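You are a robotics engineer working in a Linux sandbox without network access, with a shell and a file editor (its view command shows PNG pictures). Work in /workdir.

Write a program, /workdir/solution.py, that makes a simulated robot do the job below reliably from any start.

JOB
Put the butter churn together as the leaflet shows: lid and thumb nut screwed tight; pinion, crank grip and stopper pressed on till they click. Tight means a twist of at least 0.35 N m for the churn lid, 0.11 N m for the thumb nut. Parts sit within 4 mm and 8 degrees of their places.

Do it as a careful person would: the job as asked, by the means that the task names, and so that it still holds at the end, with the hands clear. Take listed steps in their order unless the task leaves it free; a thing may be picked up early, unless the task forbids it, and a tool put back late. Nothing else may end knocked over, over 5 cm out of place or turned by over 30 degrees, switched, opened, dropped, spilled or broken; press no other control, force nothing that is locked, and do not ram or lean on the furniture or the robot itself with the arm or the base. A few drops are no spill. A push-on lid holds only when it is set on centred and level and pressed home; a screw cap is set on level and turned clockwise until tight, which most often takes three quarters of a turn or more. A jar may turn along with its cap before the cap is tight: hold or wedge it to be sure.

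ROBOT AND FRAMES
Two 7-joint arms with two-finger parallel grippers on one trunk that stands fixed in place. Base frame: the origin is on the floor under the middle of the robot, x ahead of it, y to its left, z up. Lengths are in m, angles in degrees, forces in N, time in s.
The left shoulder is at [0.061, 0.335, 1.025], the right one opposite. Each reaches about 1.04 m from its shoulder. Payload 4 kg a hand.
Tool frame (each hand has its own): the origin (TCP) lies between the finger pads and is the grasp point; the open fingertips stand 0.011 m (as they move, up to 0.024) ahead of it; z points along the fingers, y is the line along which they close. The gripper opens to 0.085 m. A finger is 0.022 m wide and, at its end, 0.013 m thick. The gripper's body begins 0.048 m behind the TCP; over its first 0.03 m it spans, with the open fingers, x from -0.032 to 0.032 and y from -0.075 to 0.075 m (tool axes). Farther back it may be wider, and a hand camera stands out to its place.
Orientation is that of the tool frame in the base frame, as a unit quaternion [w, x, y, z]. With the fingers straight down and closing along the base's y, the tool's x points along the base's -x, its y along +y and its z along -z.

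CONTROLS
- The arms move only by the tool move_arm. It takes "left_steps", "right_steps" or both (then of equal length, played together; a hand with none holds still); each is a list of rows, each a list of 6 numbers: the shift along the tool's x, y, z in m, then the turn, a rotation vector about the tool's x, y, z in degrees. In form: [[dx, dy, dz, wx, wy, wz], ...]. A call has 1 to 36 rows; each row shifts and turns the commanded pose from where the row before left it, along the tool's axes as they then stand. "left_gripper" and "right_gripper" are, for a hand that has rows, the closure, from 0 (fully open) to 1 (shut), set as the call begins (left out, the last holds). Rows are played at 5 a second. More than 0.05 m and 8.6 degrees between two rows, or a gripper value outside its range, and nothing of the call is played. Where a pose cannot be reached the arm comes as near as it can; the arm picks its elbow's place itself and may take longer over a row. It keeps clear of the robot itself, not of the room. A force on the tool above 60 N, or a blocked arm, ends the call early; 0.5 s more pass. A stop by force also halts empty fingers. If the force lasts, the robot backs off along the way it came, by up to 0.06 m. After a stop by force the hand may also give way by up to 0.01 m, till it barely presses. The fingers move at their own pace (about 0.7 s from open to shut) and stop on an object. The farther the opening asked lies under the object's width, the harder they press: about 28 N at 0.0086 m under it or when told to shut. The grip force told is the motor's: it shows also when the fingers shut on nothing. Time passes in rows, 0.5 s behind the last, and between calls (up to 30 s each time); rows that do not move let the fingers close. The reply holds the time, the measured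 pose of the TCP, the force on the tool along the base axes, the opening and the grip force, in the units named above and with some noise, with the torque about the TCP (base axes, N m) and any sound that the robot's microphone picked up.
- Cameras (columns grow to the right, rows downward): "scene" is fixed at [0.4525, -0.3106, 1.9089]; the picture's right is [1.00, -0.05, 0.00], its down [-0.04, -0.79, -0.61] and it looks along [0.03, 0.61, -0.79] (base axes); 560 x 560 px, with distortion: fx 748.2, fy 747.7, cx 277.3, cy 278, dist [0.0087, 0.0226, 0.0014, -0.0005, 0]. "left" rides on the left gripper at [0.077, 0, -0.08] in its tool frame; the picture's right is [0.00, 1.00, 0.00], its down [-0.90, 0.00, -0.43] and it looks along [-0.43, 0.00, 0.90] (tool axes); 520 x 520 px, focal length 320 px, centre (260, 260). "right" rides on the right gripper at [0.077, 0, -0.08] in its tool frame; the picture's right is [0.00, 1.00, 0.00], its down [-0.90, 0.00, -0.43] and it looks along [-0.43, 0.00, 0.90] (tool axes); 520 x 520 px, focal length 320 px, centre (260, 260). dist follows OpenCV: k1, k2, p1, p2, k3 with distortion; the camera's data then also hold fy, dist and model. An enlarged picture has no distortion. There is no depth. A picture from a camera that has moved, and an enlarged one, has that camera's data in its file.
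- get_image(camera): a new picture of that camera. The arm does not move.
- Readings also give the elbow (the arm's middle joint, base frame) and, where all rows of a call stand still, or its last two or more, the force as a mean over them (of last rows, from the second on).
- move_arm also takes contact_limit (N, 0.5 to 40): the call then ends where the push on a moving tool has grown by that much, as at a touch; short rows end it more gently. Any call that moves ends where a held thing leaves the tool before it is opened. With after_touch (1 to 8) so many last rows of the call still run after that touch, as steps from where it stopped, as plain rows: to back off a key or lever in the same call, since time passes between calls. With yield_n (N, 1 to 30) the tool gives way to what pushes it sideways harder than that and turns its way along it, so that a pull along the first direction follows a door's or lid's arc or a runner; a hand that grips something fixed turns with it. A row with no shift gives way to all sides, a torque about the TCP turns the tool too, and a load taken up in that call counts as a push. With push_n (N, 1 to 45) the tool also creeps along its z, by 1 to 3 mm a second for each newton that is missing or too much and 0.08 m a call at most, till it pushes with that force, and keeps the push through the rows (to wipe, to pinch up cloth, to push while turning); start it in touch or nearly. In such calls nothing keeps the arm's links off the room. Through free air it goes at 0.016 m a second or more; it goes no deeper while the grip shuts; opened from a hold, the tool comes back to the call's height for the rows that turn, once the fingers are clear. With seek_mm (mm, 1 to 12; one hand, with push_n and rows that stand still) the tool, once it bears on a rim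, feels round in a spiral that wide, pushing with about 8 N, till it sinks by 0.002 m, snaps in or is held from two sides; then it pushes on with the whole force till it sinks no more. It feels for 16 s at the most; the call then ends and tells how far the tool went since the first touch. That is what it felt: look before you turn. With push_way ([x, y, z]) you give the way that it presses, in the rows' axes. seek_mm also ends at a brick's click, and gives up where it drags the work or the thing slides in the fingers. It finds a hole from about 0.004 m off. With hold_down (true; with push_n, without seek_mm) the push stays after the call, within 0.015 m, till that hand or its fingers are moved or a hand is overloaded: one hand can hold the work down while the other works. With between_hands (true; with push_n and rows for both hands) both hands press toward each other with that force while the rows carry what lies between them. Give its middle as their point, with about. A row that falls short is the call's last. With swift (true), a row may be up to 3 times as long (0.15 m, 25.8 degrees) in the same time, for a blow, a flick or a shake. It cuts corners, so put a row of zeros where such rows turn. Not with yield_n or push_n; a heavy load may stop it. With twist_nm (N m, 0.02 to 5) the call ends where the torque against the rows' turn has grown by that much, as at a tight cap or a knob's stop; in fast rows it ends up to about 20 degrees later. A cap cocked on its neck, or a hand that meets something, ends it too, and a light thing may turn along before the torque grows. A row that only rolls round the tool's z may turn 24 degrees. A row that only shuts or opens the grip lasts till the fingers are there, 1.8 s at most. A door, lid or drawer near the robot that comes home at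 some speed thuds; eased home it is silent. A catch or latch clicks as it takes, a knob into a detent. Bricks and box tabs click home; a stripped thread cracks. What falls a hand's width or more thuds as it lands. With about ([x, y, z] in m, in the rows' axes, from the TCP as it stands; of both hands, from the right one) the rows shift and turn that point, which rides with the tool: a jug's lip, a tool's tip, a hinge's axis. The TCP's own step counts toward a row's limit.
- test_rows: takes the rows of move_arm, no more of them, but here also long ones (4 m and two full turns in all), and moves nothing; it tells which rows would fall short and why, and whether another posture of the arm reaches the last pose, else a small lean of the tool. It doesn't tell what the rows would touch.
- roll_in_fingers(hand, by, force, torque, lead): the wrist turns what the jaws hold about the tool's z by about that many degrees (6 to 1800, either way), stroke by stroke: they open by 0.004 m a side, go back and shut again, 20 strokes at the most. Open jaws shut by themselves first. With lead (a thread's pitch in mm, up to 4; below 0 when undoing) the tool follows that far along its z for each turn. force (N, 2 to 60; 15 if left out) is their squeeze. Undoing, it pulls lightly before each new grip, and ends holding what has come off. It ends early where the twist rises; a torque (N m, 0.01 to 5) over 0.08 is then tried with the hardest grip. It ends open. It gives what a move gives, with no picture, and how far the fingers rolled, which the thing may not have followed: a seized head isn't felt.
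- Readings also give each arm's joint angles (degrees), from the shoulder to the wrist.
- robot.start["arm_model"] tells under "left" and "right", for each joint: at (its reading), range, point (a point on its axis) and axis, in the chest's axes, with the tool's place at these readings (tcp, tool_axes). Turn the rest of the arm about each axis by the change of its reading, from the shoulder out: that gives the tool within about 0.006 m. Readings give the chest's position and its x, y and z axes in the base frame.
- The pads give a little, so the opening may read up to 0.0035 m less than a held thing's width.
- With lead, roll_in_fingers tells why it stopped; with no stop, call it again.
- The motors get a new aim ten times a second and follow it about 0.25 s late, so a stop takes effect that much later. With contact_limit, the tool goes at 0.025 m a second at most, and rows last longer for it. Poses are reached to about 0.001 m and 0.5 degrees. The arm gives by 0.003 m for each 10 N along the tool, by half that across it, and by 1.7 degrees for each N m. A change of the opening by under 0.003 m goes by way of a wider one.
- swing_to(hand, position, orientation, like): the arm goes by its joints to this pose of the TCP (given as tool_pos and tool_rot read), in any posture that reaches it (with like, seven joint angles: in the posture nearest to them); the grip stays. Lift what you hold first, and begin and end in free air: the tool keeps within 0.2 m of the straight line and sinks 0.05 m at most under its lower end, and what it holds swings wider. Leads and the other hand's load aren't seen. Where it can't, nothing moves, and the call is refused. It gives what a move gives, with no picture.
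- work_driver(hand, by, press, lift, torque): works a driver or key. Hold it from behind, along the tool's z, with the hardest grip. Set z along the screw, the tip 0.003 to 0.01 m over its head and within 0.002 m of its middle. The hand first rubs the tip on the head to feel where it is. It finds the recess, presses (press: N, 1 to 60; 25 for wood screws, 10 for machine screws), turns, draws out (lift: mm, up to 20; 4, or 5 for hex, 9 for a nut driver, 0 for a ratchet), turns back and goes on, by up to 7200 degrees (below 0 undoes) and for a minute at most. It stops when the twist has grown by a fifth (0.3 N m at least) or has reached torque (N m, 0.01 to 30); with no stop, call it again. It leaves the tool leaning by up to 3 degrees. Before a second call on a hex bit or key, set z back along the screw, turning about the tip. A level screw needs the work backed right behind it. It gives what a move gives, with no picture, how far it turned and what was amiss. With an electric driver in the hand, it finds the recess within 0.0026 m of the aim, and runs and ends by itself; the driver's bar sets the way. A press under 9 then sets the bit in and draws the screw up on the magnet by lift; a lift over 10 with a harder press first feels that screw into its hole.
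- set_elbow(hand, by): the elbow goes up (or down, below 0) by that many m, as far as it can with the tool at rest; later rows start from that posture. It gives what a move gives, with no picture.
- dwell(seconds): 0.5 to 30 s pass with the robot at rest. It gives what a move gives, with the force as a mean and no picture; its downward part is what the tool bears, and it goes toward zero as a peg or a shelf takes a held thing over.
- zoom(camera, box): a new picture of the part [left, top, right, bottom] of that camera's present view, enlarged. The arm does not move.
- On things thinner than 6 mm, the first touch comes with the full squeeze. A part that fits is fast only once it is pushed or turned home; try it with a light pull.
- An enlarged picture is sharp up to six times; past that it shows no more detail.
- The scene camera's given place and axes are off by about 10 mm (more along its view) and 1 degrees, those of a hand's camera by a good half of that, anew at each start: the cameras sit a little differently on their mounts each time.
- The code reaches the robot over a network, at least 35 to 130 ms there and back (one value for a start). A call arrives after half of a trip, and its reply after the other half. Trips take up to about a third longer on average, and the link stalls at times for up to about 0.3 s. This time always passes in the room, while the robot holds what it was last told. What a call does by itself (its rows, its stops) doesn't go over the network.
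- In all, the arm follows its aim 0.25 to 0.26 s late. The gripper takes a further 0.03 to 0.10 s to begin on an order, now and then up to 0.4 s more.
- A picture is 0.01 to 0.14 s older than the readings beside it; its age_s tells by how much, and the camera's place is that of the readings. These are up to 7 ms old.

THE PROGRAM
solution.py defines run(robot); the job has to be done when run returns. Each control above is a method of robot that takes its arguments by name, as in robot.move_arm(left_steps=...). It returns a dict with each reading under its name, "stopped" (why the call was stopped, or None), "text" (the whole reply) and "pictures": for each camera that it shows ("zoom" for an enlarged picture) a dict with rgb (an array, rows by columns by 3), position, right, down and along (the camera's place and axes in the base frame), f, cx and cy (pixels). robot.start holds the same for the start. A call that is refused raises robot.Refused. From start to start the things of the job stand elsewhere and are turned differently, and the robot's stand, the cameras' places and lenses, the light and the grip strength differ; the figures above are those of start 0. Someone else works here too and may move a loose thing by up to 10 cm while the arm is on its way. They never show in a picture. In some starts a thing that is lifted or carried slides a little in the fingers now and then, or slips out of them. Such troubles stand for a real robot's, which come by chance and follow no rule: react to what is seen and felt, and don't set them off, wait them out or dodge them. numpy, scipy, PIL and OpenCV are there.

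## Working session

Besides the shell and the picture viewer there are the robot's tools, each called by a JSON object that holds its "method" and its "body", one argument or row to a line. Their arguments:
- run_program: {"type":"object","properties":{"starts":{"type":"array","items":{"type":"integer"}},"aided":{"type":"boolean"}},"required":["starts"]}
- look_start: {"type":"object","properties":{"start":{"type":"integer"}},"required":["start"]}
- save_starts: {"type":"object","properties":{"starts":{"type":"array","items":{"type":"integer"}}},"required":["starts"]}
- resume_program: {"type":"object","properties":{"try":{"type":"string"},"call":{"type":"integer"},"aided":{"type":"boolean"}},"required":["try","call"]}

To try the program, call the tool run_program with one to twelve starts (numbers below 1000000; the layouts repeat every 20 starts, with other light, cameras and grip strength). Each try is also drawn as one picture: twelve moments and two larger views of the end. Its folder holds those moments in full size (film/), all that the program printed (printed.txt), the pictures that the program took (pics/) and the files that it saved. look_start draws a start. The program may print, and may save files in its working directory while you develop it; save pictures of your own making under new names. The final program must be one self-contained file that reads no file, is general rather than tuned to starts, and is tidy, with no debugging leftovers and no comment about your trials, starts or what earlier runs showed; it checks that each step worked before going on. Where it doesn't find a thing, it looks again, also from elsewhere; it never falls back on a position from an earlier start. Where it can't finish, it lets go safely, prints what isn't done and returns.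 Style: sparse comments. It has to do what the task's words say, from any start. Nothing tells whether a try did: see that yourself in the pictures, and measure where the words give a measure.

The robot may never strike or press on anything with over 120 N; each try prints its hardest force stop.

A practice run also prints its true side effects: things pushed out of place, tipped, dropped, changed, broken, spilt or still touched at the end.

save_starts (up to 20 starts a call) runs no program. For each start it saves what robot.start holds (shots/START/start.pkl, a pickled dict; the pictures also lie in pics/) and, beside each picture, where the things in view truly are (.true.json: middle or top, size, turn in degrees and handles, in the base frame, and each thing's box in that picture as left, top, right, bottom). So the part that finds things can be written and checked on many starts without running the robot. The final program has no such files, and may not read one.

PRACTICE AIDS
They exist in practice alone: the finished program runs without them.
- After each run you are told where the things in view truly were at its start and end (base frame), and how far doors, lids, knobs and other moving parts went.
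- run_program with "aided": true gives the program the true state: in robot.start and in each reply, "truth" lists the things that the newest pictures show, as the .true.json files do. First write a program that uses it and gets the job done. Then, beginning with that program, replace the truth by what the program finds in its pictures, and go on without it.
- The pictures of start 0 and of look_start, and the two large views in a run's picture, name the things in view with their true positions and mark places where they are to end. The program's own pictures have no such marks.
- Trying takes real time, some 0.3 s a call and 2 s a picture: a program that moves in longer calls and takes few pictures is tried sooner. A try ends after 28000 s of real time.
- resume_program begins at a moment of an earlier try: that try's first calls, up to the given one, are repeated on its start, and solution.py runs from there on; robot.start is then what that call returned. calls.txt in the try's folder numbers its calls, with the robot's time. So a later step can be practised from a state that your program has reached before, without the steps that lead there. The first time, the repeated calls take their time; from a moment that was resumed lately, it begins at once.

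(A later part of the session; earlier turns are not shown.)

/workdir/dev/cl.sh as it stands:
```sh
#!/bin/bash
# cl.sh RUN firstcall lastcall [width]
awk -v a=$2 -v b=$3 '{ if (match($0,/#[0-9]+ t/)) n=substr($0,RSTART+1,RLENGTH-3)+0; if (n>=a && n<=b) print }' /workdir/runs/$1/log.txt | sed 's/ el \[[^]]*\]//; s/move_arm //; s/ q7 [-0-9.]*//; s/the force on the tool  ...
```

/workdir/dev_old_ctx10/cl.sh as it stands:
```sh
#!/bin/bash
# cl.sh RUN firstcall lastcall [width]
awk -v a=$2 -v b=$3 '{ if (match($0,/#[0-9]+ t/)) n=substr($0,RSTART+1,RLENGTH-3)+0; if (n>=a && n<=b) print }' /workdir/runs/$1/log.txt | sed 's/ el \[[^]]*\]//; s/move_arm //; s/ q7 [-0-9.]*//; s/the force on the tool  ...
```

```bash
cd /workdir; bash dev/cl.sh 062_start1065 112 200 200 | cut -c1-220 | head -120; cat dev/d_hand.py
```

```text
 #112 t190.2 {5} (457.5,424.4,805.6 yaw -30.1 tilt 0.3) F [-0.7, 0.1, -0.7] Tz -0.01 w 0.0268
 grip bush s=0.87 skew 0.4 (0.0,-0.2,-35.0 yaw 30.1 tilt 0.4) True
#114 t192.8 {10} (418.4,583.1,823.0 yaw -30.1 tilt 0.3) F [0.0, -0.2, 0.7] Tz 0.02 w 0.0268
STRESS drop bush on block
#115 t193.8 {1, gripper: 0.391} (418.4,583.1,823.1 yaw -30.1 tilt 0.3) F [0.2, 0.8, -0.2] Tz 0.02 w 0.0517
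#116 t195.3 {5} (418.4,583.1,823.0 yaw -30.1 tilt 0.3) F [-0.4, -0.1, -0.1] Tz 0.04 w 0.0517
> find bush
 > search bush
  #117 t196.7 {4} (418.2,581.3,870.4 yaw -30.1 tilt 0.3) F [0.0, 0.7, 0.1] Tz 0.01 w 0.0517
  #118 t199.4 {11, gripper: 0.0} (438.2,588.6,1050.4 yaw 15.1 tilt 0.1) F [-0.6, -0.9, -0.1] Tz -0.03 w 0.0853
  locate bush Fit(563.0,922.6,739.9 yaw -0.0 tilt 0.0) s=0.19
  locate bush Fit(511.7,907.9,755.9 yaw -148.9 tilt 97.1) s=0.44
  locate bush Fit(607.2,930.7,739.9 yaw -0.0 tilt 0.0) s=0.42
  locate bush Fit(615.6,927.5,743.0 yaw -0.5 tilt 26.1) s=0.50
  locate bush Fit(620.0,929.3,744.6 yaw -166.9 tilt 41.7) s=0.51
  locate bush Fit(439.7,530.4,739.9 yaw -0.3 tilt 0.0) s=0.59
  locate bush Fit(443.1,528.3,742.0 yaw 1.0 tilt 15.8) s=0.75
  locate bush Fit(439.8,530.3,761.1 yaw -90.3 tilt 169.9) s=0.65
  locate bush Fit(422.7,572.5,739.9 yaw -0.0 tilt 0.0) s=0.16
  locate bush Fit(416.9,584.8,753.0 yaw -159.3 tilt 89.8) s=0.27
  scan bush:0.34@520,902,t97#120 bush:0.72@442,529,t180#122
  AT bush (441.6,529.3,761.1 yaw -90.0 tilt 179.7) mid [0.4416 0.5293 0.7511]
  TRUTH shaft bush [0.442, 0.529, 0.75] -9.0 tilt 180 [0.74, 0.76]
 < search [] 
> pick bush
 #124 t213.1 {32, gripper: 0.426} (456.1,471.6,801.5 yaw -75.2 tilt 51.9) F [0.2, -0.3, -0.1] Tz 0.01 w 0.0495
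 locate bush Fit(441.4,528.9,761.1 yaw -90.1 tilt 179.8) s=0.64
 locate bush Fit(442.8,525.3,739.9 yaw 0.0 tilt 0.0) s=0.39
 locate bush Fit(441.6,521.6,741.9 yaw 0.2 tilt 17.8) s=0.39
 locate bush Fit(441.4,528.7,761.1 yaw 179.1 tilt 179.0) s=0.64
 AT bush (441.4,528.9,761.1 yaw -90.1 tilt 179.8) mid [0.4414 0.5289 0.7511]
 TRUTH shaft bush [0.442, 0.529, 0.75] -9.0 tilt 180 [0.74, 0.76]
 #126 t216.8 {3, cl: 6} (451.9,487.2,789.2 yaw -75.2 tilt 51.9) F [-0.8, -0.3, 0.1] Tz 0.05 w 0.0495
 #127 t219.3 {10, cl: 6} (443.5,516.8,764.4 yaw -75.2 tilt 51.9) F [-0.7, 1.8, -0.2] Tz 0.0 w 0.0495
 #128 t220.5 {1, gripper: 1.0} (443.6,516.6,764.6 yaw -74.6 tilt 51.8) F [0.1, 0.7, -0.5] Tz 0.02 w 0.0259
 #129 t222.0 {5} (443.8,516.7,794.9 yaw -74.6 tilt 51.9) F [-0.6, -0.4, 0.1] Tz -0.01 w 0.0259
 grip bush s=0.66 skew 128.6 (-5.1,-0.0,-12.0 yaw -23.7 tilt 128.6) False
> put_down
 #131 t227.5 {18} (496.9,408.6,807.2 yaw -44.5 tilt 32.5) F [-0.1, 0.3, 0.3] Tz -0.04 w 0.0255
 #132 t230.2 {11, cl: 3} (497.0,409.3,768.4 yaw -44.6 tilt 32.7) F [0.5, 0.0, -0.1] Tz -0.02 w 0.0255 stopped in row 11 : TOUCH
 #133 t231.2 {1, gripper: 0.465} (496.9,409.2,768.3 yaw -44.6 tilt 32.7) F [0.7, -0.6, 1.2] Tz -0.03 w 0.0454
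> pick bush
 #134 t232.8 {5} (473.2,432.7,819.3 yaw -44.6 tilt 32.7) F [-0.1, 0.0, 0.3] Tz 0.03 w 0.0454
 #135 t237.2 {19, gripper: 0.426} (548.4,356.5,805.3 yaw -44.8 tilt 47.8) F [0.0, 0.0, -0.1] Tz -0.02 w 0.049
 locate bush Fit(493.3,410.2,756.0 yaw -124.7 tilt 95.3) s=0.24
 locate bush Fit(501.3,399.4,739.9 yaw 0.0 tilt 0.0) s=0.46
 locate bush Fit(499.8,401.7,740.4 yaw 0.8 tilt 7.8) s=0.47
 locate bush Fit(491.5,411.7,746.8 yaw -68.3 tilt 62.8) s=0.67
 AT bush (491.4,411.7,747.5 yaw -51.2 tilt 64.4) mid [0.4971 0.4047 0.7518]
 TRUTH shaft bush [0.497, 0.405, 0.751] 56.0 tilt 65 [0.73, 0.772]
 #137 t240.9 {3, cl: 6} (526.8,368.4,793.7 yaw -51.3 tilt 47.9) F [-0.3, 0.1, 0.0] Tz -0.01 w 0.049
 #138 t243.7 {11, cl: 6} (506.9,391.4,764.9 yaw -51.3 tilt 47.9) F [0.2, 0.8, -0.2] Tz 0.0 w 0.049
 #139 t244.8 {1, gripper: 1.0} (507.4,391.6,765.3 yaw -51.3 tilt 47.9) F [0.7, 0.6, -0.1] Tz -0.01 w 0.0268
 #140 t246.3 {5} (508.1,391.3,795.4 yaw -51.3 tilt 47.9) F [0.2, 0.0, 0.2] Tz 0.0 w 0.0268
 grip bush s=0.76 skew 16.6 (-4.9,-0.2,-31.5 yaw 0.1 tilt 16.6) True
> set_on bush
 #142 t251.1 {20} (629.0,498.6,994.7 yaw -19.3 tilt 16.3) F [-0.4, 0.5, 0.4] Tz -0.02 w 0.0268
 locate lid Fit(599.7,509.4,852.9 yaw -29.1 tilt 0.0) s=0.60
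 grip bush s=0.87 skew 16.6 (-4.7,-0.2,-31.8 yaw 0.1 tilt 16.6) True
 #145 t253.1 {5} (595.1,510.9,975.2 yaw -18.8 tilt 16.6) F [0.0, 0.4, 0.3] Tz -0.01 w 0.0268
 grip bush s=0.88 skew 16.6 (-4.6,-0.2,-31.9 yaw 0.1 tilt 16.6) True
 > shaft_tip
  locate tip Fit(601.6,508.9,746.4 yaw -19.4 tilt 0.0) s=0.66
 < shaft_tip [0.6016 0.5089 0.9084] 
 #148 t255.4 {8, cl: 6} (597.0,510.9,948.0 yaw -18.9 tilt 16.8) F [0.1, 0.6, -0.2] Tz 0.0 w 0.0268
 > slide_on (599.7,509.4,873.6 yaw -19.1 tilt 0.0) (601.6,508.9,908.6 yaw -19.1 tilt 0.0)
  #149 t258.4 {13, cl: 6} (595.8,511.3,909.5 yaw -18.9 tilt 16.8) F [-0.2, -0.1, 1.0] Tz 0.02 w 0.0268 stopped in row 12 : TOUCH
  #150 t259.9 {5, push_n: 7.0} (596.0,511.4,909.3 yaw -18.9 tilt 17.0) F [-2.3, -1.3, 7.2] Tz -0.02 w 0.0268
 < slide_on False 
 #151 t262.5 {10} (596.4,511.8,960.9 yaw -18.9 tilt 16.8) F [0.0, 0.3, -0.4] Tz 0.0 w 0.0268
 #152 t263.4 {2} (596.3,511.7,960.7 yaw -18.9 tilt 16.8) F [0.2, 0.0, 0.5] Tz 0.03 w 0.0268
! set_on Trouble('it does not go on')
> set_on bush
 #153 t265.9 {9} (618.0,488.8,994.2 yaw -49.3 tilt 16.6) F [-0.4, 0.7, -1.0] Tz -0.02 w 0.0268
 locate lid Fit(600.4,509.2,852.9 yaw -29.0 tilt 0.0) s=0.61
 grip bush s=0.87 skew 16.6 (-4.6,-0.2,-31.9 yaw 0.1 tilt 16.6) True
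 #156 t267.9 {5} (597.6,512.6,974.6 yaw -49.2 tilt 16.3) F [-0.4, 0.3, 0.3] Tz -0.02 w 0.0268
 grip bush s=0.89 skew 16.6 (-4.6,-0.2,-31.9 yaw 0.1 tilt 16.6) True
 > shaft_tip
  locate tip Fit(601.1,508.8,746.4 yaw -50.1 tilt 0.0) s=0.67
 < shaft_tip [0.6011 0.5088 0.9084] 
 #159 t270.3 {8, cl: 6} (598.5,512.9,948.3 yaw -49.2 tilt 16.2) F [-0.2, 0.3, 0.2] Tz -0.01 w 0.0268
 > slide_on (600.4,509.2,873.6 yaw -49.0 tilt 0.0) (601.1,508.8,908.6 yaw -49.0 tilt 0.0)
  #160 t273.2 {13, cl: 6} (598.2,513.0,910.0 yaw -49.4 tilt 16.5) F [-0.3, 0.8, 0.4] Tz 0.0 w 0.026 stopped in row 12 : TOUCH
  #161 t274.7 {5, push_n: 7.0} (598.3,513.1,909.8 yaw -48.8 tilt 16.6) F [0.6, 0.8, 5.8] Tz 0.01 w 0.026
 < slide_on False 
 #162 t277.1 {9} (598.5,513.4,961.9 yaw -48.6 tilt 16.8) F [-0.5, -0.3, -0.2] Tz -0.03 w 0.026
 #163 t278.0 {2} (598.5,513.3,961.6 yaw -48.6 tilt 16.8) F [0.2, -0.4, -0.7] Tz -0.01 w 0.026
! set_on Trouble('it does not go on')
> set_on bush
 #164 t281.6 {15} (629.3,510.1,992.7 yaw 1.1 tilt 16.6) F [0.6, -0.5, -0.6] Tz 0.02 w 0.026
 #165 t282.6 {2} (629.3,510.1,992.8 yaw 1.1 tilt 16.6) F [-0.3, -0.7, 0.7] Tz -0.03 w 0.026
 locate lid Fit(599.6,509.2,852.9 yaw -29.1 tilt 0.0) s=0.62
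 grip bush s=0.86 skew 15.9 (-4.2,-0.2,-30.9 yaw 0.1 tilt 15.9) False
! set_on Trouble('it has slid in the fingers')
> put_down
 #168 t286.7 {14} (642.3,342.7,809.6 yaw -28.6 tilt 15.6) F [-0.3, 0.5, -0.3] Tz 0.01 w 0.026
 #169 t289.5 {11, cl: 3} (641.2,344.1,770.9 yaw -28.9 tilt 15.7) F [0.2, -0.1, 0.7] Tz 0.0 w 0.026 stopped in row 11 : TOUCH
 #170 t290.4 {1, gripper: 0.459} (641.1,344.0,770.8 yaw -28.9 tilt 15.7) F [-0.5, 0.1, -0.8] Tz 0.03 w 0.047
> pick bush
 #171 t291.9 {4} (629.5,351.2,819.4 yaw -28.9 tilt 15.8) F [0.8, 0.1, 0.4] Tz -0.02 w 0.047
 #172 t293.9 {7, gripper: 0.426} (644.9,341.4,836.5 yaw -40.1 tilt 0.2) F [-0.1, -0.2, 0.1] Tz 0.0 w 0.0486
 locate bush Fit(644.3,341.9,741.3 yaw -29.0 tilt 0.2) s=0.96
 locate bush Fit(644.7,341.5,739.9 yaw 0.1 tilt 0.0) s=0.83
 AT bush (644.7,341.5,739.9 yaw 0.1 tilt 0.0) mid [0.6447 0.3415 0.7499]
 TRUTH shaft bush [0.645, 0.342, 0.75] 81.0 tilt 0 [0.74, 0.76]
 #174 t296.8 {3, cl: 6} (644.8,341.5,816.4 yaw -40.1 tilt 0.2) F [0.6, 0.1, 0.4] Tz 0.04 w 0.0486
 #175 t299.3 {10, cl: 6} (644.8,341.2,776.7 yaw -40.1 tilt 0.2) F [0.2, -0.2, 0.5] Tz -0.02 w 0.0486
 #176 t300.5 {1, gripper: 1.0} (644.8,341.2,776.9 yaw -40.1 tilt 0.2) F [0.6, 0.4, 1.4] Tz 0.03 w 0.0269
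 #177 t302.0 {5} (644.9,341.6,806.3 yaw -40.1 tilt 0.2) F [0.0, -0.7, -0.8] Tz -0.01 w 0.0269
 grip bush s=0.87 skew 0.5 (-0.3,-0.3,-36.6 yaw 40.2 tilt 0.5) True
> set_on bush
 #179 t305.3 {13} (618.8,457.4,998.7 yaw -69.0 tilt 0.6) F [0.5, 0.0, 0.2] Tz -0.01 w 0.0269
 locate lid Fit(600.6,509.2,852.9 yaw -29.1 tilt 0.0) s=0.59
 grip bush s=0.88 skew 0.6 (-0.3,-0.3,-36.7 yaw 40.2 tilt 0.6) True
 #182 t307.3 {5} (600.9,509.0,981.5 yaw -69.1 tilt 0.7) F [-0.4, 0.1, 0.2] Tz 0.0 w 0.0269
 grip bush s=0.89 skew 0.6 (-0.3,-0.3,-36.7 yaw 40.2 tilt 0.6) True
 > shaft_tip
  locate tip Fit(601.2,508.6,746.4 yaw -69.8 tilt 0.0) s=0.85
 < shaft_tip [0.6012 0.5086 0.9084] 
# -------------------------------------------------------------------- hand

FINGERS_DOWN = np.diag([-1.0, 1.0, -1.0])
PICTURE = 520
FOCAL = 320.0
WIDEST = 0.085
SHOULDER = np.array([0.061, 0.335, 1.025])
UPPER_ARM, FOREARM, TOOL_LENGTH, REACH = 0.421, 0.314, 0.31, 0.727
USUAL_POSTURE = [-35, 15, 0, 85, 0, 80, -145]
STILL = [0.0] * 6


def pointing(yaw, lean=0.0):
    """Fingers down; `lean` tips them away from the camera's side."""
    return spin(yaw) @ FINGERS_DOWN @ turn((0, 1, 0), -lean)


def tip_reach(opening):
    """How far the fingertips stand ahead of the TCP."""
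    return np.sqrt(0.057 ** 2 - (opening / 2 - 0.006) ** 2) - 0.033


def finger_shape(opening):
    half, tip = opening / 2 / MM, tip_reach(opening) / MM
    return Shape([box(64, 150, -100, -48)] + [
        box(length, thick, z0, z1, at=(0, side * (half + gap + thick / 2), 0))
        for side in (-1, 1) for length, thick, gap, z0, z1 in ((23, 18, -0.5, tip - 39, tip + 0.5),
                                                               (40, 45, 1, -50, tip - 36))])


def hand_boxes(opening, load=None):
    """Opposite corners of boxes about the pads, the rest of the hand and the points `load`; tool frame."""
    half, tip = opening / 2, tip_reach(opening)
    boxes = [(-0.011, half, 0.011, half + 0.014, tip), (-0.011, -half - 0.014, 0.011, -half, tip),
             (-0.02, half, 0.02, half + 0.03, tip - 0.03), (-0.02, -half - 0.03, 0.02, -half, tip - 0.03),
             (-0.032, -0.075, 0.032, 0.075, -0.04), (-0.075, -0.025, 0.11, 0.025, -0.068),
             (-0.05, -0.05, 0.09, 0.05, -0.11)]
    boxes = [[(x0, y0, -0.4), (x1, y1, z1)] for x0, y0, x1, y1, z1 in boxes]
    if load is not None:
        boxes.append([load.min(0), load.max(0)])
    return np.array(boxes)


def lowest(tool, boxes):
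    low, high = boxes[:, 0], boxes[:, 1]
    return tool.p[2] + np.minimum(low * tool.R[2], high * tool.R[2]).sum(axis=1).min()


def clearance(tool, boxes, points):
    low, high = boxes[:, 0], boxes[:, 1]
    P = tool.inv()(points)[:, None]
    out = np.maximum(low - P, P - high)
    return float((np.linalg.norm(np.maximum(out, 0), axis=2) + np.minimum(out.max(axis=2), 0)).min(initial=1))


def backed(tool, rise):
    """The tool drawn back along its axis until it is that much higher."""
    return tool.shifted(tool.axis * max(rise, 0) / tool.axis[2])


def wrist_of(tool):
    return tool.p - TOOL_LENGTH * tool.axis


def distance_out(point):
    return float(np.linalg.norm((point - SHOULDER)[:2]))


def stretch(tool):
    return float(np.linalg.norm(wrist_of(tool) - SHOULDER))


def elbow_of(tool, way=UP):
    """Where the elbow is when it stands out as far as it can toward `way`."""
    span, along = np.clip(stretch(tool), 0.15, UPPER_ARM + FOREARM - MM), unit(wrist_of(tool) - SHOULDER)
    run = (span ** 2 + UPPER_ARM ** 2 - FOREARM ** 2) / (2 * span)
    return SHOULDER + run * along + np.sqrt(UPPER_ARM ** 2 - run ** 2) * unit(way - along * (along @ way))


def reachable(tool, spare=0.0):
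    return (distance_out(wrist_of(tool)) > 0.26 and stretch(tool) < REACH - spare
            and angle_between(wrist_of(tool) - elbow_of(tool), tool.axis) < 112)


def wrist_turn(tool):
    """The hand's yaw against the arm's own bearing; the wrist's range is about -340 to 0."""
    return wrap(bearing(-tool.R[:, 0]) - bearing(tool.p - SHOULDER) + 170) - 170


def workable(tool):
    """Whether the hand can come down to this pose and go back up."""
    return -300 < wrist_turn(tool) < -12 and reachable(tool, 0.012) and reachable(backed(tool, 0.06), 0.012)


def plumb(tool):
    return tool.turned(turn(hinge_between(tool.axis, -UP), 180 - tool.tilt), tool.p)


def swing_between(a, b):
    return wrist_turn(b) + bearing(b.p - SHOULDER) - wrist_turn(a) - bearing(a.p - SHOULDER)


def glide(a, b):
    """Poses after `a` up to `b`, turning the way that the wrist can."""
    swing = swing_between(a, b)
    rest = Rotation.from_matrix((spin(swing) @ a.R).T @ b.R).as_rotvec(degrees=True)
    count = 1 + int(np.linalg.norm((b.p - a.p)[:2]) / 0.03 + (abs(swing) + np.linalg.norm(rest)) / 15)
    return [Pose(a.p + share * (b.p - a.p), spin(share * swing) @ a.R @ turn(rest, share))
            for share in np.linspace(0, 1, count + 1)[1:]]


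def within_reach(tool):
    """The nearest pose that the arm can take: less lean toward the shoulder, else nearer or farther."""
    for _ in range(60):
        if reachable(tool):
            break
        out = unit((tool.p - SHOULDER) * [1, 1, 0])
        if distance_out(wrist_of(tool)) < 0.3:
            tool = tool.shifted(0.005 * out)
        elif tool.axis @ out < -0.01:
            tool = tool.turned(turn(np.cross(out, UP), 1), tool.p)
        else:
            tool = tool.shifted(-0.005 * out)
    return tool


def way_out(tool, rise):
    """Poses that draw the tool back along its axis, as far as the arm lets it."""
    return [within_reach(backed(tool, r)) for r in np.linspace(0, rise, 2 + int(max(rise, 0) / 0.06))[1:]]


class Trouble(Exception):
    """A step did not go as planned; it can be begun afresh."""


class Lost(Trouble):
    """What the hand held has left it."""


class OutOfReach(Trouble):
    """The arm came only as near as it could."""


class GiveUp(Exception):
    """The job cannot be finished."""


class Hand:
    """One arm. Rows count from the commanded pose, so `aim` keeps an estimate of it."""

    def __init__(self, robot, side):
        self.robot, self.side = robot, side
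        self.reply = robot.start
        self.aim = self.pose
        self.mount = Pose()
        self.heard = ""

    def read(self, name):
        return self.reply[f"{self.side}_{name}"]

    @property
    def pose(self):
        w, x, y, z = self.read("tool_rot")
        return Pose(self.read("tool_pos"), Rotation.from_quat([x, y, z, w]).as_matrix())

    @property
    def opening(self):
        return self.read("opening")

    def note(self, reply):
        self.reply = reply
        self.heard += " " + str(reply.get("heard", ""))
        return reply["stopped"]

    def send(self, rows, **options):
        stopped = self.note(self.robot.move_arm(**{f"{self.side}_steps": np.array(rows).tolist()}, **options))
        for row in rows:
            self.aim = self.aim @ small_move(np.concatenate([row[:3], np.radians(row[3:])]))
        return stopped or ("out of reach" if "out of reach" in self.reply["text"] else None)

    def play(self, rows, opening=None, **options):
        """Returns why the rows ended early, if that is a stop which `options` ask for."""
        grip = {} if opening is None else {f"{self.side}_gripper": float(np.clip(1 - opening / WIDEST, 0, 1))}
        stopped = None
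        for i in range(0, len(rows), 36):
            stopped = stopped or self.send(rows[i:i + 36], **grip, **options)
        if np.any(rows) or options:
            before = self.aim.p
            while not (stopped or options) and min(np.linalg.norm(self.pose.p - self.aim.p) - 2 * MM,
                                                   np.linalg.norm(self.pose.p - before) - 0.5 * MM) > 0:
                before = self.pose.p
                stopped = self.send([STILL] * 2)
            self.follow()
        if stopped:
            self.aim = self.pose
            if "left the tool" in stopped:
                raise Lost("it left the fingers")
            if stopped == "out of reach":
                raise OutOfReach(stopped)
            if not {"contact_limit", "twist_nm", "seek_mm"} & set(options):
                raise Trouble(stopped)
        return stopped

    def follow(self):
        off = self.aim.inv() @ self.pose
        error = np.concatenate([off.p, Rotation.from_matrix(off.R).as_rotvec()])
        scatter = np.repeat([1.5 * MM, np.radians(0.8)], 3)
        self.aim = self.aim @ small_move(error - 0.65 * np.clip(error, -scatter, scatter))

    def rows(self, path, speed=0.03, rate=8.2):
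        """Rows through the poses of `path`, each at most `speed` m and `rate` degrees."""
        rows, here = [], self.aim
        for goal in path:
            swing = Rotation.from_matrix(here.R.T @ goal.R).as_rotvec(degrees=True)
            shift = goal.p - here.p
            n = int(max(np.linalg.norm(shift) / speed, np.linalg.norm(swing) / rate)) + 1
            R = here.R
            for _ in range(n):
                rows.append(np.concatenate([R.T @ shift, swing]) / n)
                R = R @ Rotation.from_rotvec(swing / n, degrees=True).as_matrix()
            here = goal
        return rows

    def go(self, *path, opening=None, speed=0.03, **options):
        rows = self.rows(path, speed)
        return self.play(rows[:-1] + [0.7 * rows[-1], 0.3 * rows[-1], STILL], opening, **options)

    def set_fingers(self, opening):
        self.play([STILL], opening)

    def press(self, force, rows=(STILL,) * 5, **options):
        return self.play(list(rows), push_n=float(force), push_way=(self.aim.R.T @ -UP).tolist(), **options)

    def clockwise(self, angle, pivot, rate):
        """Rows that turn the tool about the upright through `pivot`."""
        turns = np.linspace(0, angle, int(np.ceil(angle / rate)) + 1)[1:]
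        return self.rows([self.aim.turned(spin(-a), pivot) for a in turns])

    def roll(self, angle, torque, pitch):
        """Run a nut down between the fingers; whether it came to a stop."""
        stopped = self.note(self.robot.roll_in_fingers(hand=self.side, by=angle, force=20, torque=torque, lead=pitch))
        self.aim = self.pose
        return bool(stopped)

    def lift_elbow(self, sag=0.0):
        if self.pose.tilt > 170 and elbow_of(self.pose)[2] - self.read("elbow")[2] > sag:
            self.note(self.robot.set_elbow(hand=self.side, by=0.15))
            self.aim = self.pose

    def untwist(self, tool):
        """A shoulder that stands the wrong way round soon meets its stop; swing to `tool` in the usual posture."""
        if abs(self.read("joint angles")[0]) > 100:
            self.go(*way_out(self.aim, tool.p[2] - self.aim.p[2]))
            self.note(self.robot.swing_to(hand=self.side, position=tool.p.tolist(), like=USUAL_POSTURE,
                                          orientation=np.roll(Rotation.from_matrix(tool.R).as_quat(), 1).tolist()))
            self.aim = self.pose

    def shows(self, point):
        x, y, z = (self.pose @ CAMERA).inv()(point)
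        u, v = FOCAL * x / z, FOCAL * y / z
        return z > 0 and abs(u) < 215 and -215 < v < (170 if abs(u) < 1000 * self.opening - 20 else 25)

    def look(self, point=None, size=None):
        """A picture of `size` m about `point`, or of the camera's whole view."""
        box = (0, 0, PICTURE, PICTURE)
        if point is not None:
            x, y, z = (self.pose @ CAMERA @ self.mount).inv()(point)
            z = max(z, 0.01)
            half = int(np.clip(FOCAL * size / z / 2, 43, PICTURE / 2))
            u, v = np.clip(PICTURE / 2 + FOCAL * np.array([x, y]) / z, half, PICTURE - half).astype(int)
            box = (u - half, v - half, u + half, v + half)
        reply = self.robot.zoom(camera=self.side, box=[int(b) for b in box])
        view = View(reply["pictures"]["zoom"], self.pose.p, self.mount)
        view.screen([(finger_shape(self.opening), view.tool)])
        return view
```

{"method": "run_program", "body": {
  "starts": [1025,1043,1029,1020,1099,1007],
  "aided": true
}}

```text
start 1025: the program ran to its end; ended at 1136 s after 524 calls; force stops 0; side effects: none; picture: runs/063_start1025/film.png
truly, at the start (base frame, m): churn jar middle [0.577, 0.522, 0.802], turned -26.0 degrees; churn dasher middle [0.409, 0.611, 0.829], turned 72.0 degrees; shaft bush middle [0.459, 0.426, 0.75], turned 28.0 degrees; drive gear middle [0.305, 0.648, 0.752], turned 33.0 degrees; churn crank middle [0.539, 0.301, 0.756], turned -50.0 degrees; churn lid middle [0.683, 0.368, 0.782], turned -27.0 degrees; pinion gear middle [0.349, 0.521, 0.75], turned 49.0 degrees; thumb nut middle [0.61, 0.241, 0.751], turned 29.0 degrees; crank grip middle [0.82, 0.335, 0.762], turned 49.0 degrees; stopper middle [0.328, 0.719, 0.754], turned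 75.0 degrees; dasher block middle [0.409, 0.611, 0.754], turned 72.0 degrees
truly, at the end (base frame, m): churn jar middle [0.584, 0.523, 0.802], turned -34.0 degrees; churn dasher middle [0.606, 0.508, 0.828], turned 47.0 degrees; shaft bush middle [0.606, 0.508, 0.883], turned 161.0 degrees; drive gear middle [0.636, 0.489, 0.906], turned -9.0 degrees; churn crank middle [0.661, 0.471, 0.934], turned -35.0 degrees; churn lid middle [0.606, 0.509, 0.896], turned -35.0 degrees; pinion gear middle [0.606, 0.508, 0.904], turned -159.0 degrees; thumb nut middle [0.636, 0.488, 0.942], turned -127.0 degrees; crank grip middle [0.686, 0.453, 0.951], turned 44.0 degrees; stopper middle [0.578, 0.528, 0.885], turned 77.0 degrees; dasher block middle [0.409, 0.61, 0.754], turned 72.0 degrees
The churn is put together.
[bush>block@116]; bush@118:L stress; [pinion>block@178]; pinion@180:L stress; pinion@205:L it left the fingers; [crank>nut@272]; crank@274:L stress; crank@285:T the fingers met something; crank@291:T the fingers met something; crank@296:T the fingers met something; crank@302:T the fingers met something; crank@307:T the fingers met something; crank@312:T the fingers met something; crank@317:T the fingers met something; crank@322:T the fingers met something; crank@327:T the fingers met something; crank@333:T the fingers met something; crank@338:T the fingers met something; crank@344:T the fingers met something; nut@379:T it is not where it was; [nut>block@394]; nut@396:L stress; [stopper>block@486]; stopper@488:L stress

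start 1043: the program ran to its end; ended at 796 s after 371 calls; force stops 0; side effects: none; picture: runs/063_start1043/film.png
truly, at the start (base frame, m): churn jar middle [0.5, 0.498, 0.802], turned -43.0 degrees; churn dasher middle [0.504, 0.675, 0.829], turned 28.0 degrees; shaft bush middle [0.323, 0.487, 0.75], turned 31.0 degrees; drive gear middle [0.276, 0.625, 0.752], turned 40.0 degrees; churn crank middle [0.583, 0.3, 0.756], turned -61.0 degrees; churn lid middle [0.716, 0.381, 0.782], turned -35.0 degrees; pinion gear middle [0.402, 0.657, 0.75], turned 23.0 degrees; thumb nut middle [0.517, 0.287, 0.751], turned 30.0 degrees; crank grip middle [0.617, 0.214, 0.762], turned 52.0 degrees; stopper middle [0.472, 0.752, 0.754], turned 75.0 degrees; dasher block middle [0.504, 0.675, 0.754], turned 28.0 degrees
truly, at the end (base frame, m): churn jar middle [0.5, 0.494, 0.802], turned -47.0 degrees; churn dasher middle [0.518, 0.475, 0.828], turned 3.0 degrees; shaft bush middle [0.518, 0.475, 0.883], turned 103.0 degrees; drive gear middle [0.541, 0.447, 0.906], turned -13.0 degrees; churn crank middle [0.561, 0.424, 0.934], turned -50.0 degrees; churn lid middle [0.518, 0.475, 0.896], turned -51.0 degrees; pinion gear middle [0.518, 0.475, 0.904], turned -25.0 degrees; thumb nut middle [0.541, 0.447, 0.942], turned 56.0 degrees; crank grip middle [0.58, 0.4, 0.951], turned 71.0 degrees; stopper middle [0.497, 0.501, 0.885], turned 3.0 degrees
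The churn is put together.
bush@111:T the fingers missed it; bush@114:T it is not where it was; [bush>block@125]; bush@127:L stress; [pinion>block@162]; pinion@164:L stress; gear@219:L it left the fingers; [nut>grip@274]; nut@276:L stress

start 1029: the program ran to its end; ended at 1033 s after 470 calls; force stops 0; side effects: none; picture: runs/063_start1029/film.png
truly, at the start (base frame, m): churn jar middle [0.566, 0.522, 0.802], turned -57.0 degrees; churn dasher middle [0.426, 0.667, 0.829], turned 71.0 degrees; shaft bush middle [0.413, 0.554, 0.75], turned 51.0 degrees; drive gear middle [0.271, 0.625, 0.752], turned 43.0 degrees; churn crank middle [0.475, 0.358, 0.756], turned -34.0 degrees; churn lid middle [0.694, 0.343, 0.782], turned -5.0 degrees; pinion gear middle [0.416, 0.497, 0.75], turned 29.0 degrees; thumb nut middle [0.587, 0.222, 0.751], turned 35.0 degrees; crank grip middle [0.823, 0.304, 0.762], turned 22.0 degrees; stopper middle [0.39, 0.785, 0.754], turned 9.0 degrees; dasher block middle [0.426, 0.667, 0.754], turned 71.0 degrees; churn leaflet middle [0.719, 0.768, 0.873], turned -30.0 degrees
truly, at the end (base frame, m): churn jar middle [0.569, 0.522, 0.802], turned -62.0 degrees; churn dasher middle [0.582, 0.499, 0.828], turned 49.0 degrees; shaft bush middle [0.582, 0.499, 0.883], turned -135.0 degrees; drive gear middle [0.598, 0.467, 0.906], turned 33.0 degrees; churn crank middle [0.611, 0.439, 0.934], turned -65.0 degrees; churn lid middle [0.582, 0.499, 0.896], turned -63.0 degrees; pinion gear middle [0.582, 0.499, 0.904], turned 68.0 degrees; thumb nut middle [0.598, 0.467, 0.942], turned -14.0 degrees; crank grip middle [0.624, 0.411, 0.951], turned -40.0 degrees; stopper middle [0.567, 0.529, 0.885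], turned -64.0 degrees; dasher block middle [0.426, 0.668, 0.754], turned 71.0 degrees
The churn is put together.
lid@72:L the fingers are empty; lid@73:L it left the fingers; [bush>block@132]; bush@134:L stress; [pinion>block@184]; pinion@186:L stress; [gear>block@257]; gear@259:L stress; [nut>block@338]; nut@340:L stress; [grip>block@417]; grip@419:L stress

start 1020: the program ran to its end; ended at 516 s after 242 calls; force stops 0; side effects: none; picture: runs/063_start1020/film.png
truly, at the start (base frame, m): churn jar middle [0.559, 0.545, 0.802], turned -41.0 degrees; churn dasher middle [0.431, 0.673, 0.829], turned 10.0 degrees; shaft bush middle [0.323, 0.51, 0.75], turned 50.0 degrees; drive gear middle [0.275, 0.688, 0.752], turned 51.0 degrees; churn crank middle [0.519, 0.332, 0.756], turned -53.0 degrees; churn lid middle [0.679, 0.374, 0.782], turned -22.0 degrees; pinion gear middle [0.406, 0.561, 0.75], turned 73.0 degrees; thumb nut middle [0.602, 0.255, 0.751], turned 55.0 degrees; crank grip middle [0.802, 0.265, 0.762], turned 57.0 degrees; stopper middle [0.377, 0.773, 0.754], turned 35.0 degrees; dasher block middle [0.431, 0.673, 0.754], turned 10.0 degrees
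truly, at the end (base frame, m): churn jar middle [0.559, 0.545, 0.802], turned -40.0 degrees; churn dasher middle [0.58, 0.528, 0.828], turned -9.0 degrees; shaft bush middle [0.579, 0.528, 0.883], turned 43.0 degrees; drive gear middle [0.608, 0.505, 0.906], turned 5.0 degrees; churn crank middle [0.576, 0.238, 0.756], turned -69.0 degrees; churn lid middle [0.58, 0.528, 0.896], turned -38.0 degrees; pinion gear middle [0.58, 0.528, 0.904], turned 54.0 degrees; thumb nut middle [0.612, 0.254, 0.751], turned 56.0 degrees; crank grip middle [0.802, 0.265, 0.762], turned 57.0 degrees; stopper middle [0.377, 0.773, 0.754], turned 35.0 degrees; dasher block middle [0.431, 0.673, 0.754], turned 10.0 degrees
Stopped: the fingers met something. Not fitted: crank, nut, grip, stopper
[crank>nut@165]; crank@167:L stress; crank@179:T the fingers met something; crank@184:T the fingers met something; crank@190:T the fingers met something; crank@195:T the fingers met something; crank@200:T the fingers met something; crank@205:T the fingers met something; crank@210:T the fingers met something; crank@215:T the fingers met something; crank@220:T the fingers met something; crank@225:T the fingers met something; crank@230:T the fingers met something; crank@235:T the fingers met something; crank@240:T the fingers met something

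start 1099: the program ran to its end; ended at 626 s after 320 calls; force stops 0; side effects: none; picture: runs/063_start1099/film.png
truly, at the start (base frame, m): churn jar middle [0.53, 0.545, 0.802], turned -56.0 degrees; churn dasher middle [0.457, 0.681, 0.829], turned 34.0 degrees; shaft bush middle [0.399, 0.464, 0.75], turned 71.0 degrees; drive gear middle [0.253, 0.634, 0.752], turned 75.0 degrees; churn crank middle [0.512, 0.306, 0.756], turned -54.0 degrees; churn lid middle [0.693, 0.347, 0.782], turned -12.0 degrees; pinion gear middle [0.382, 0.541, 0.75], turned 78.0 degrees; thumb nut middle [0.594, 0.26, 0.751], turned 48.0 degrees; crank grip middle [0.66, 0.181, 0.762], turned 16.0 degrees; stopper middle [0.317, 0.674, 0.754], turned 66.0 degrees
truly, at the end (base frame, m): churn jar middle [0.536, 0.548, 0.802], turned -61.0 degrees; churn dasher middle [0.549, 0.524, 0.828], turned 10.0 degrees; shaft bush middle [0.549, 0.525, 0.883], turned 25.0 degrees; drive gear middle [0.566, 0.494, 0.906], turned 127.0 degrees; churn crank middle [0.579, 0.243, 0.756], turned -38.0 degrees; churn lid middle [0.549, 0.525, 0.896], turned -62.0 degrees; pinion gear middle [0.549, 0.524, 0.904], turned 40.0 degrees; thumb nut middle [0.595, 0.26, 0.751], turned 49.0 degrees; crank grip middle [0.66, 0.181, 0.762], turned 16.0 degrees; stopper middle [0.273, 0.654, 0.751], turned 120.0 degrees
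Stopped: the fingers met something. Not fitted: crank, nut, grip, stopper
[bush>pinion@138]; bush@140:L stress; [gear>stopper@195]; gear@197:L stress; [crank>nut@241]; crank@243:L stress; crank@256:T the fingers met something; crank@261:T the fingers met something; crank@266:T the fingers met something; crank@271:T the fingers met something; crank@276:T the fingers met something; crank@281:T the fingers met something; crank@286:T the fingers met something; crank@291:T the fingers met something; crank@296:T the fingers met something; crank@302:T the fingers met something; crank@307:T the fingers met something; crank@312:T the fingers met something; crank@317:T the fingers met something

start 1007: the program ran to its end; ended at 827 s after 407 calls; force stops 0; side effects: none; picture: runs/063_start1007/film.png
truly, at the start (base frame, m): churn jar middle [0.54, 0.548, 0.802], turned -22.0 degrees; churn dasher middle [0.459, 0.704, 0.829], turned 24.0 degrees; shaft bush middle [0.462, 0.422, 0.75], turned 14.0 degrees; drive gear middle [0.26, 0.608, 0.752], turned 49.0 degrees; churn crank middle [0.549, 0.286, 0.756], turned -43.0 degrees; churn lid middle [0.713, 0.402, 0.782], turned -20.0 degrees; pinion gear middle [0.298, 0.48, 0.75], turned 33.0 degrees; thumb nut middle [0.624, 0.327, 0.751], turned 79.0 degrees; crank grip middle [0.81, 0.301, 0.762], turned 76.0 degrees; stopper middle [0.358, 0.729, 0.754], turned 54.0 degrees; dasher block middle [0.459, 0.704, 0.754], turned 24.0 degrees
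truly, at the end (base frame, m): churn jar middle [0.541, 0.548, 0.802], turned -25.0 degrees; churn dasher middle [0.564, 0.536, 0.828], turned 3.0 degrees; shaft bush middle [0.564, 0.536, 0.883], turned 13.0 degrees; drive gear middle [0.596, 0.52, 0.906], turned 20.0 degrees; churn crank middle [0.623, 0.504, 0.934], turned -30.0 degrees; churn lid middle [0.565, 0.536, 0.896], turned -28.0 degrees; pinion gear middle [0.564, 0.536, 0.904], turned 8.0 degrees; thumb nut middle [0.597, 0.519, 0.942], turned 30.0 degrees; crank grip middle [0.65, 0.489, 0.951], turned 83.0 degrees; stopper middle [0.535, 0.552, 0.885], turned 165.0 degrees
The churn is put together.
[bush>crank@118]; bush@120:L stress; [nut>block@212]; nut@214:L stress; [grip>block@298]; grip@300:L stress; [stopper>block@357]; stopper@359:L stress
```

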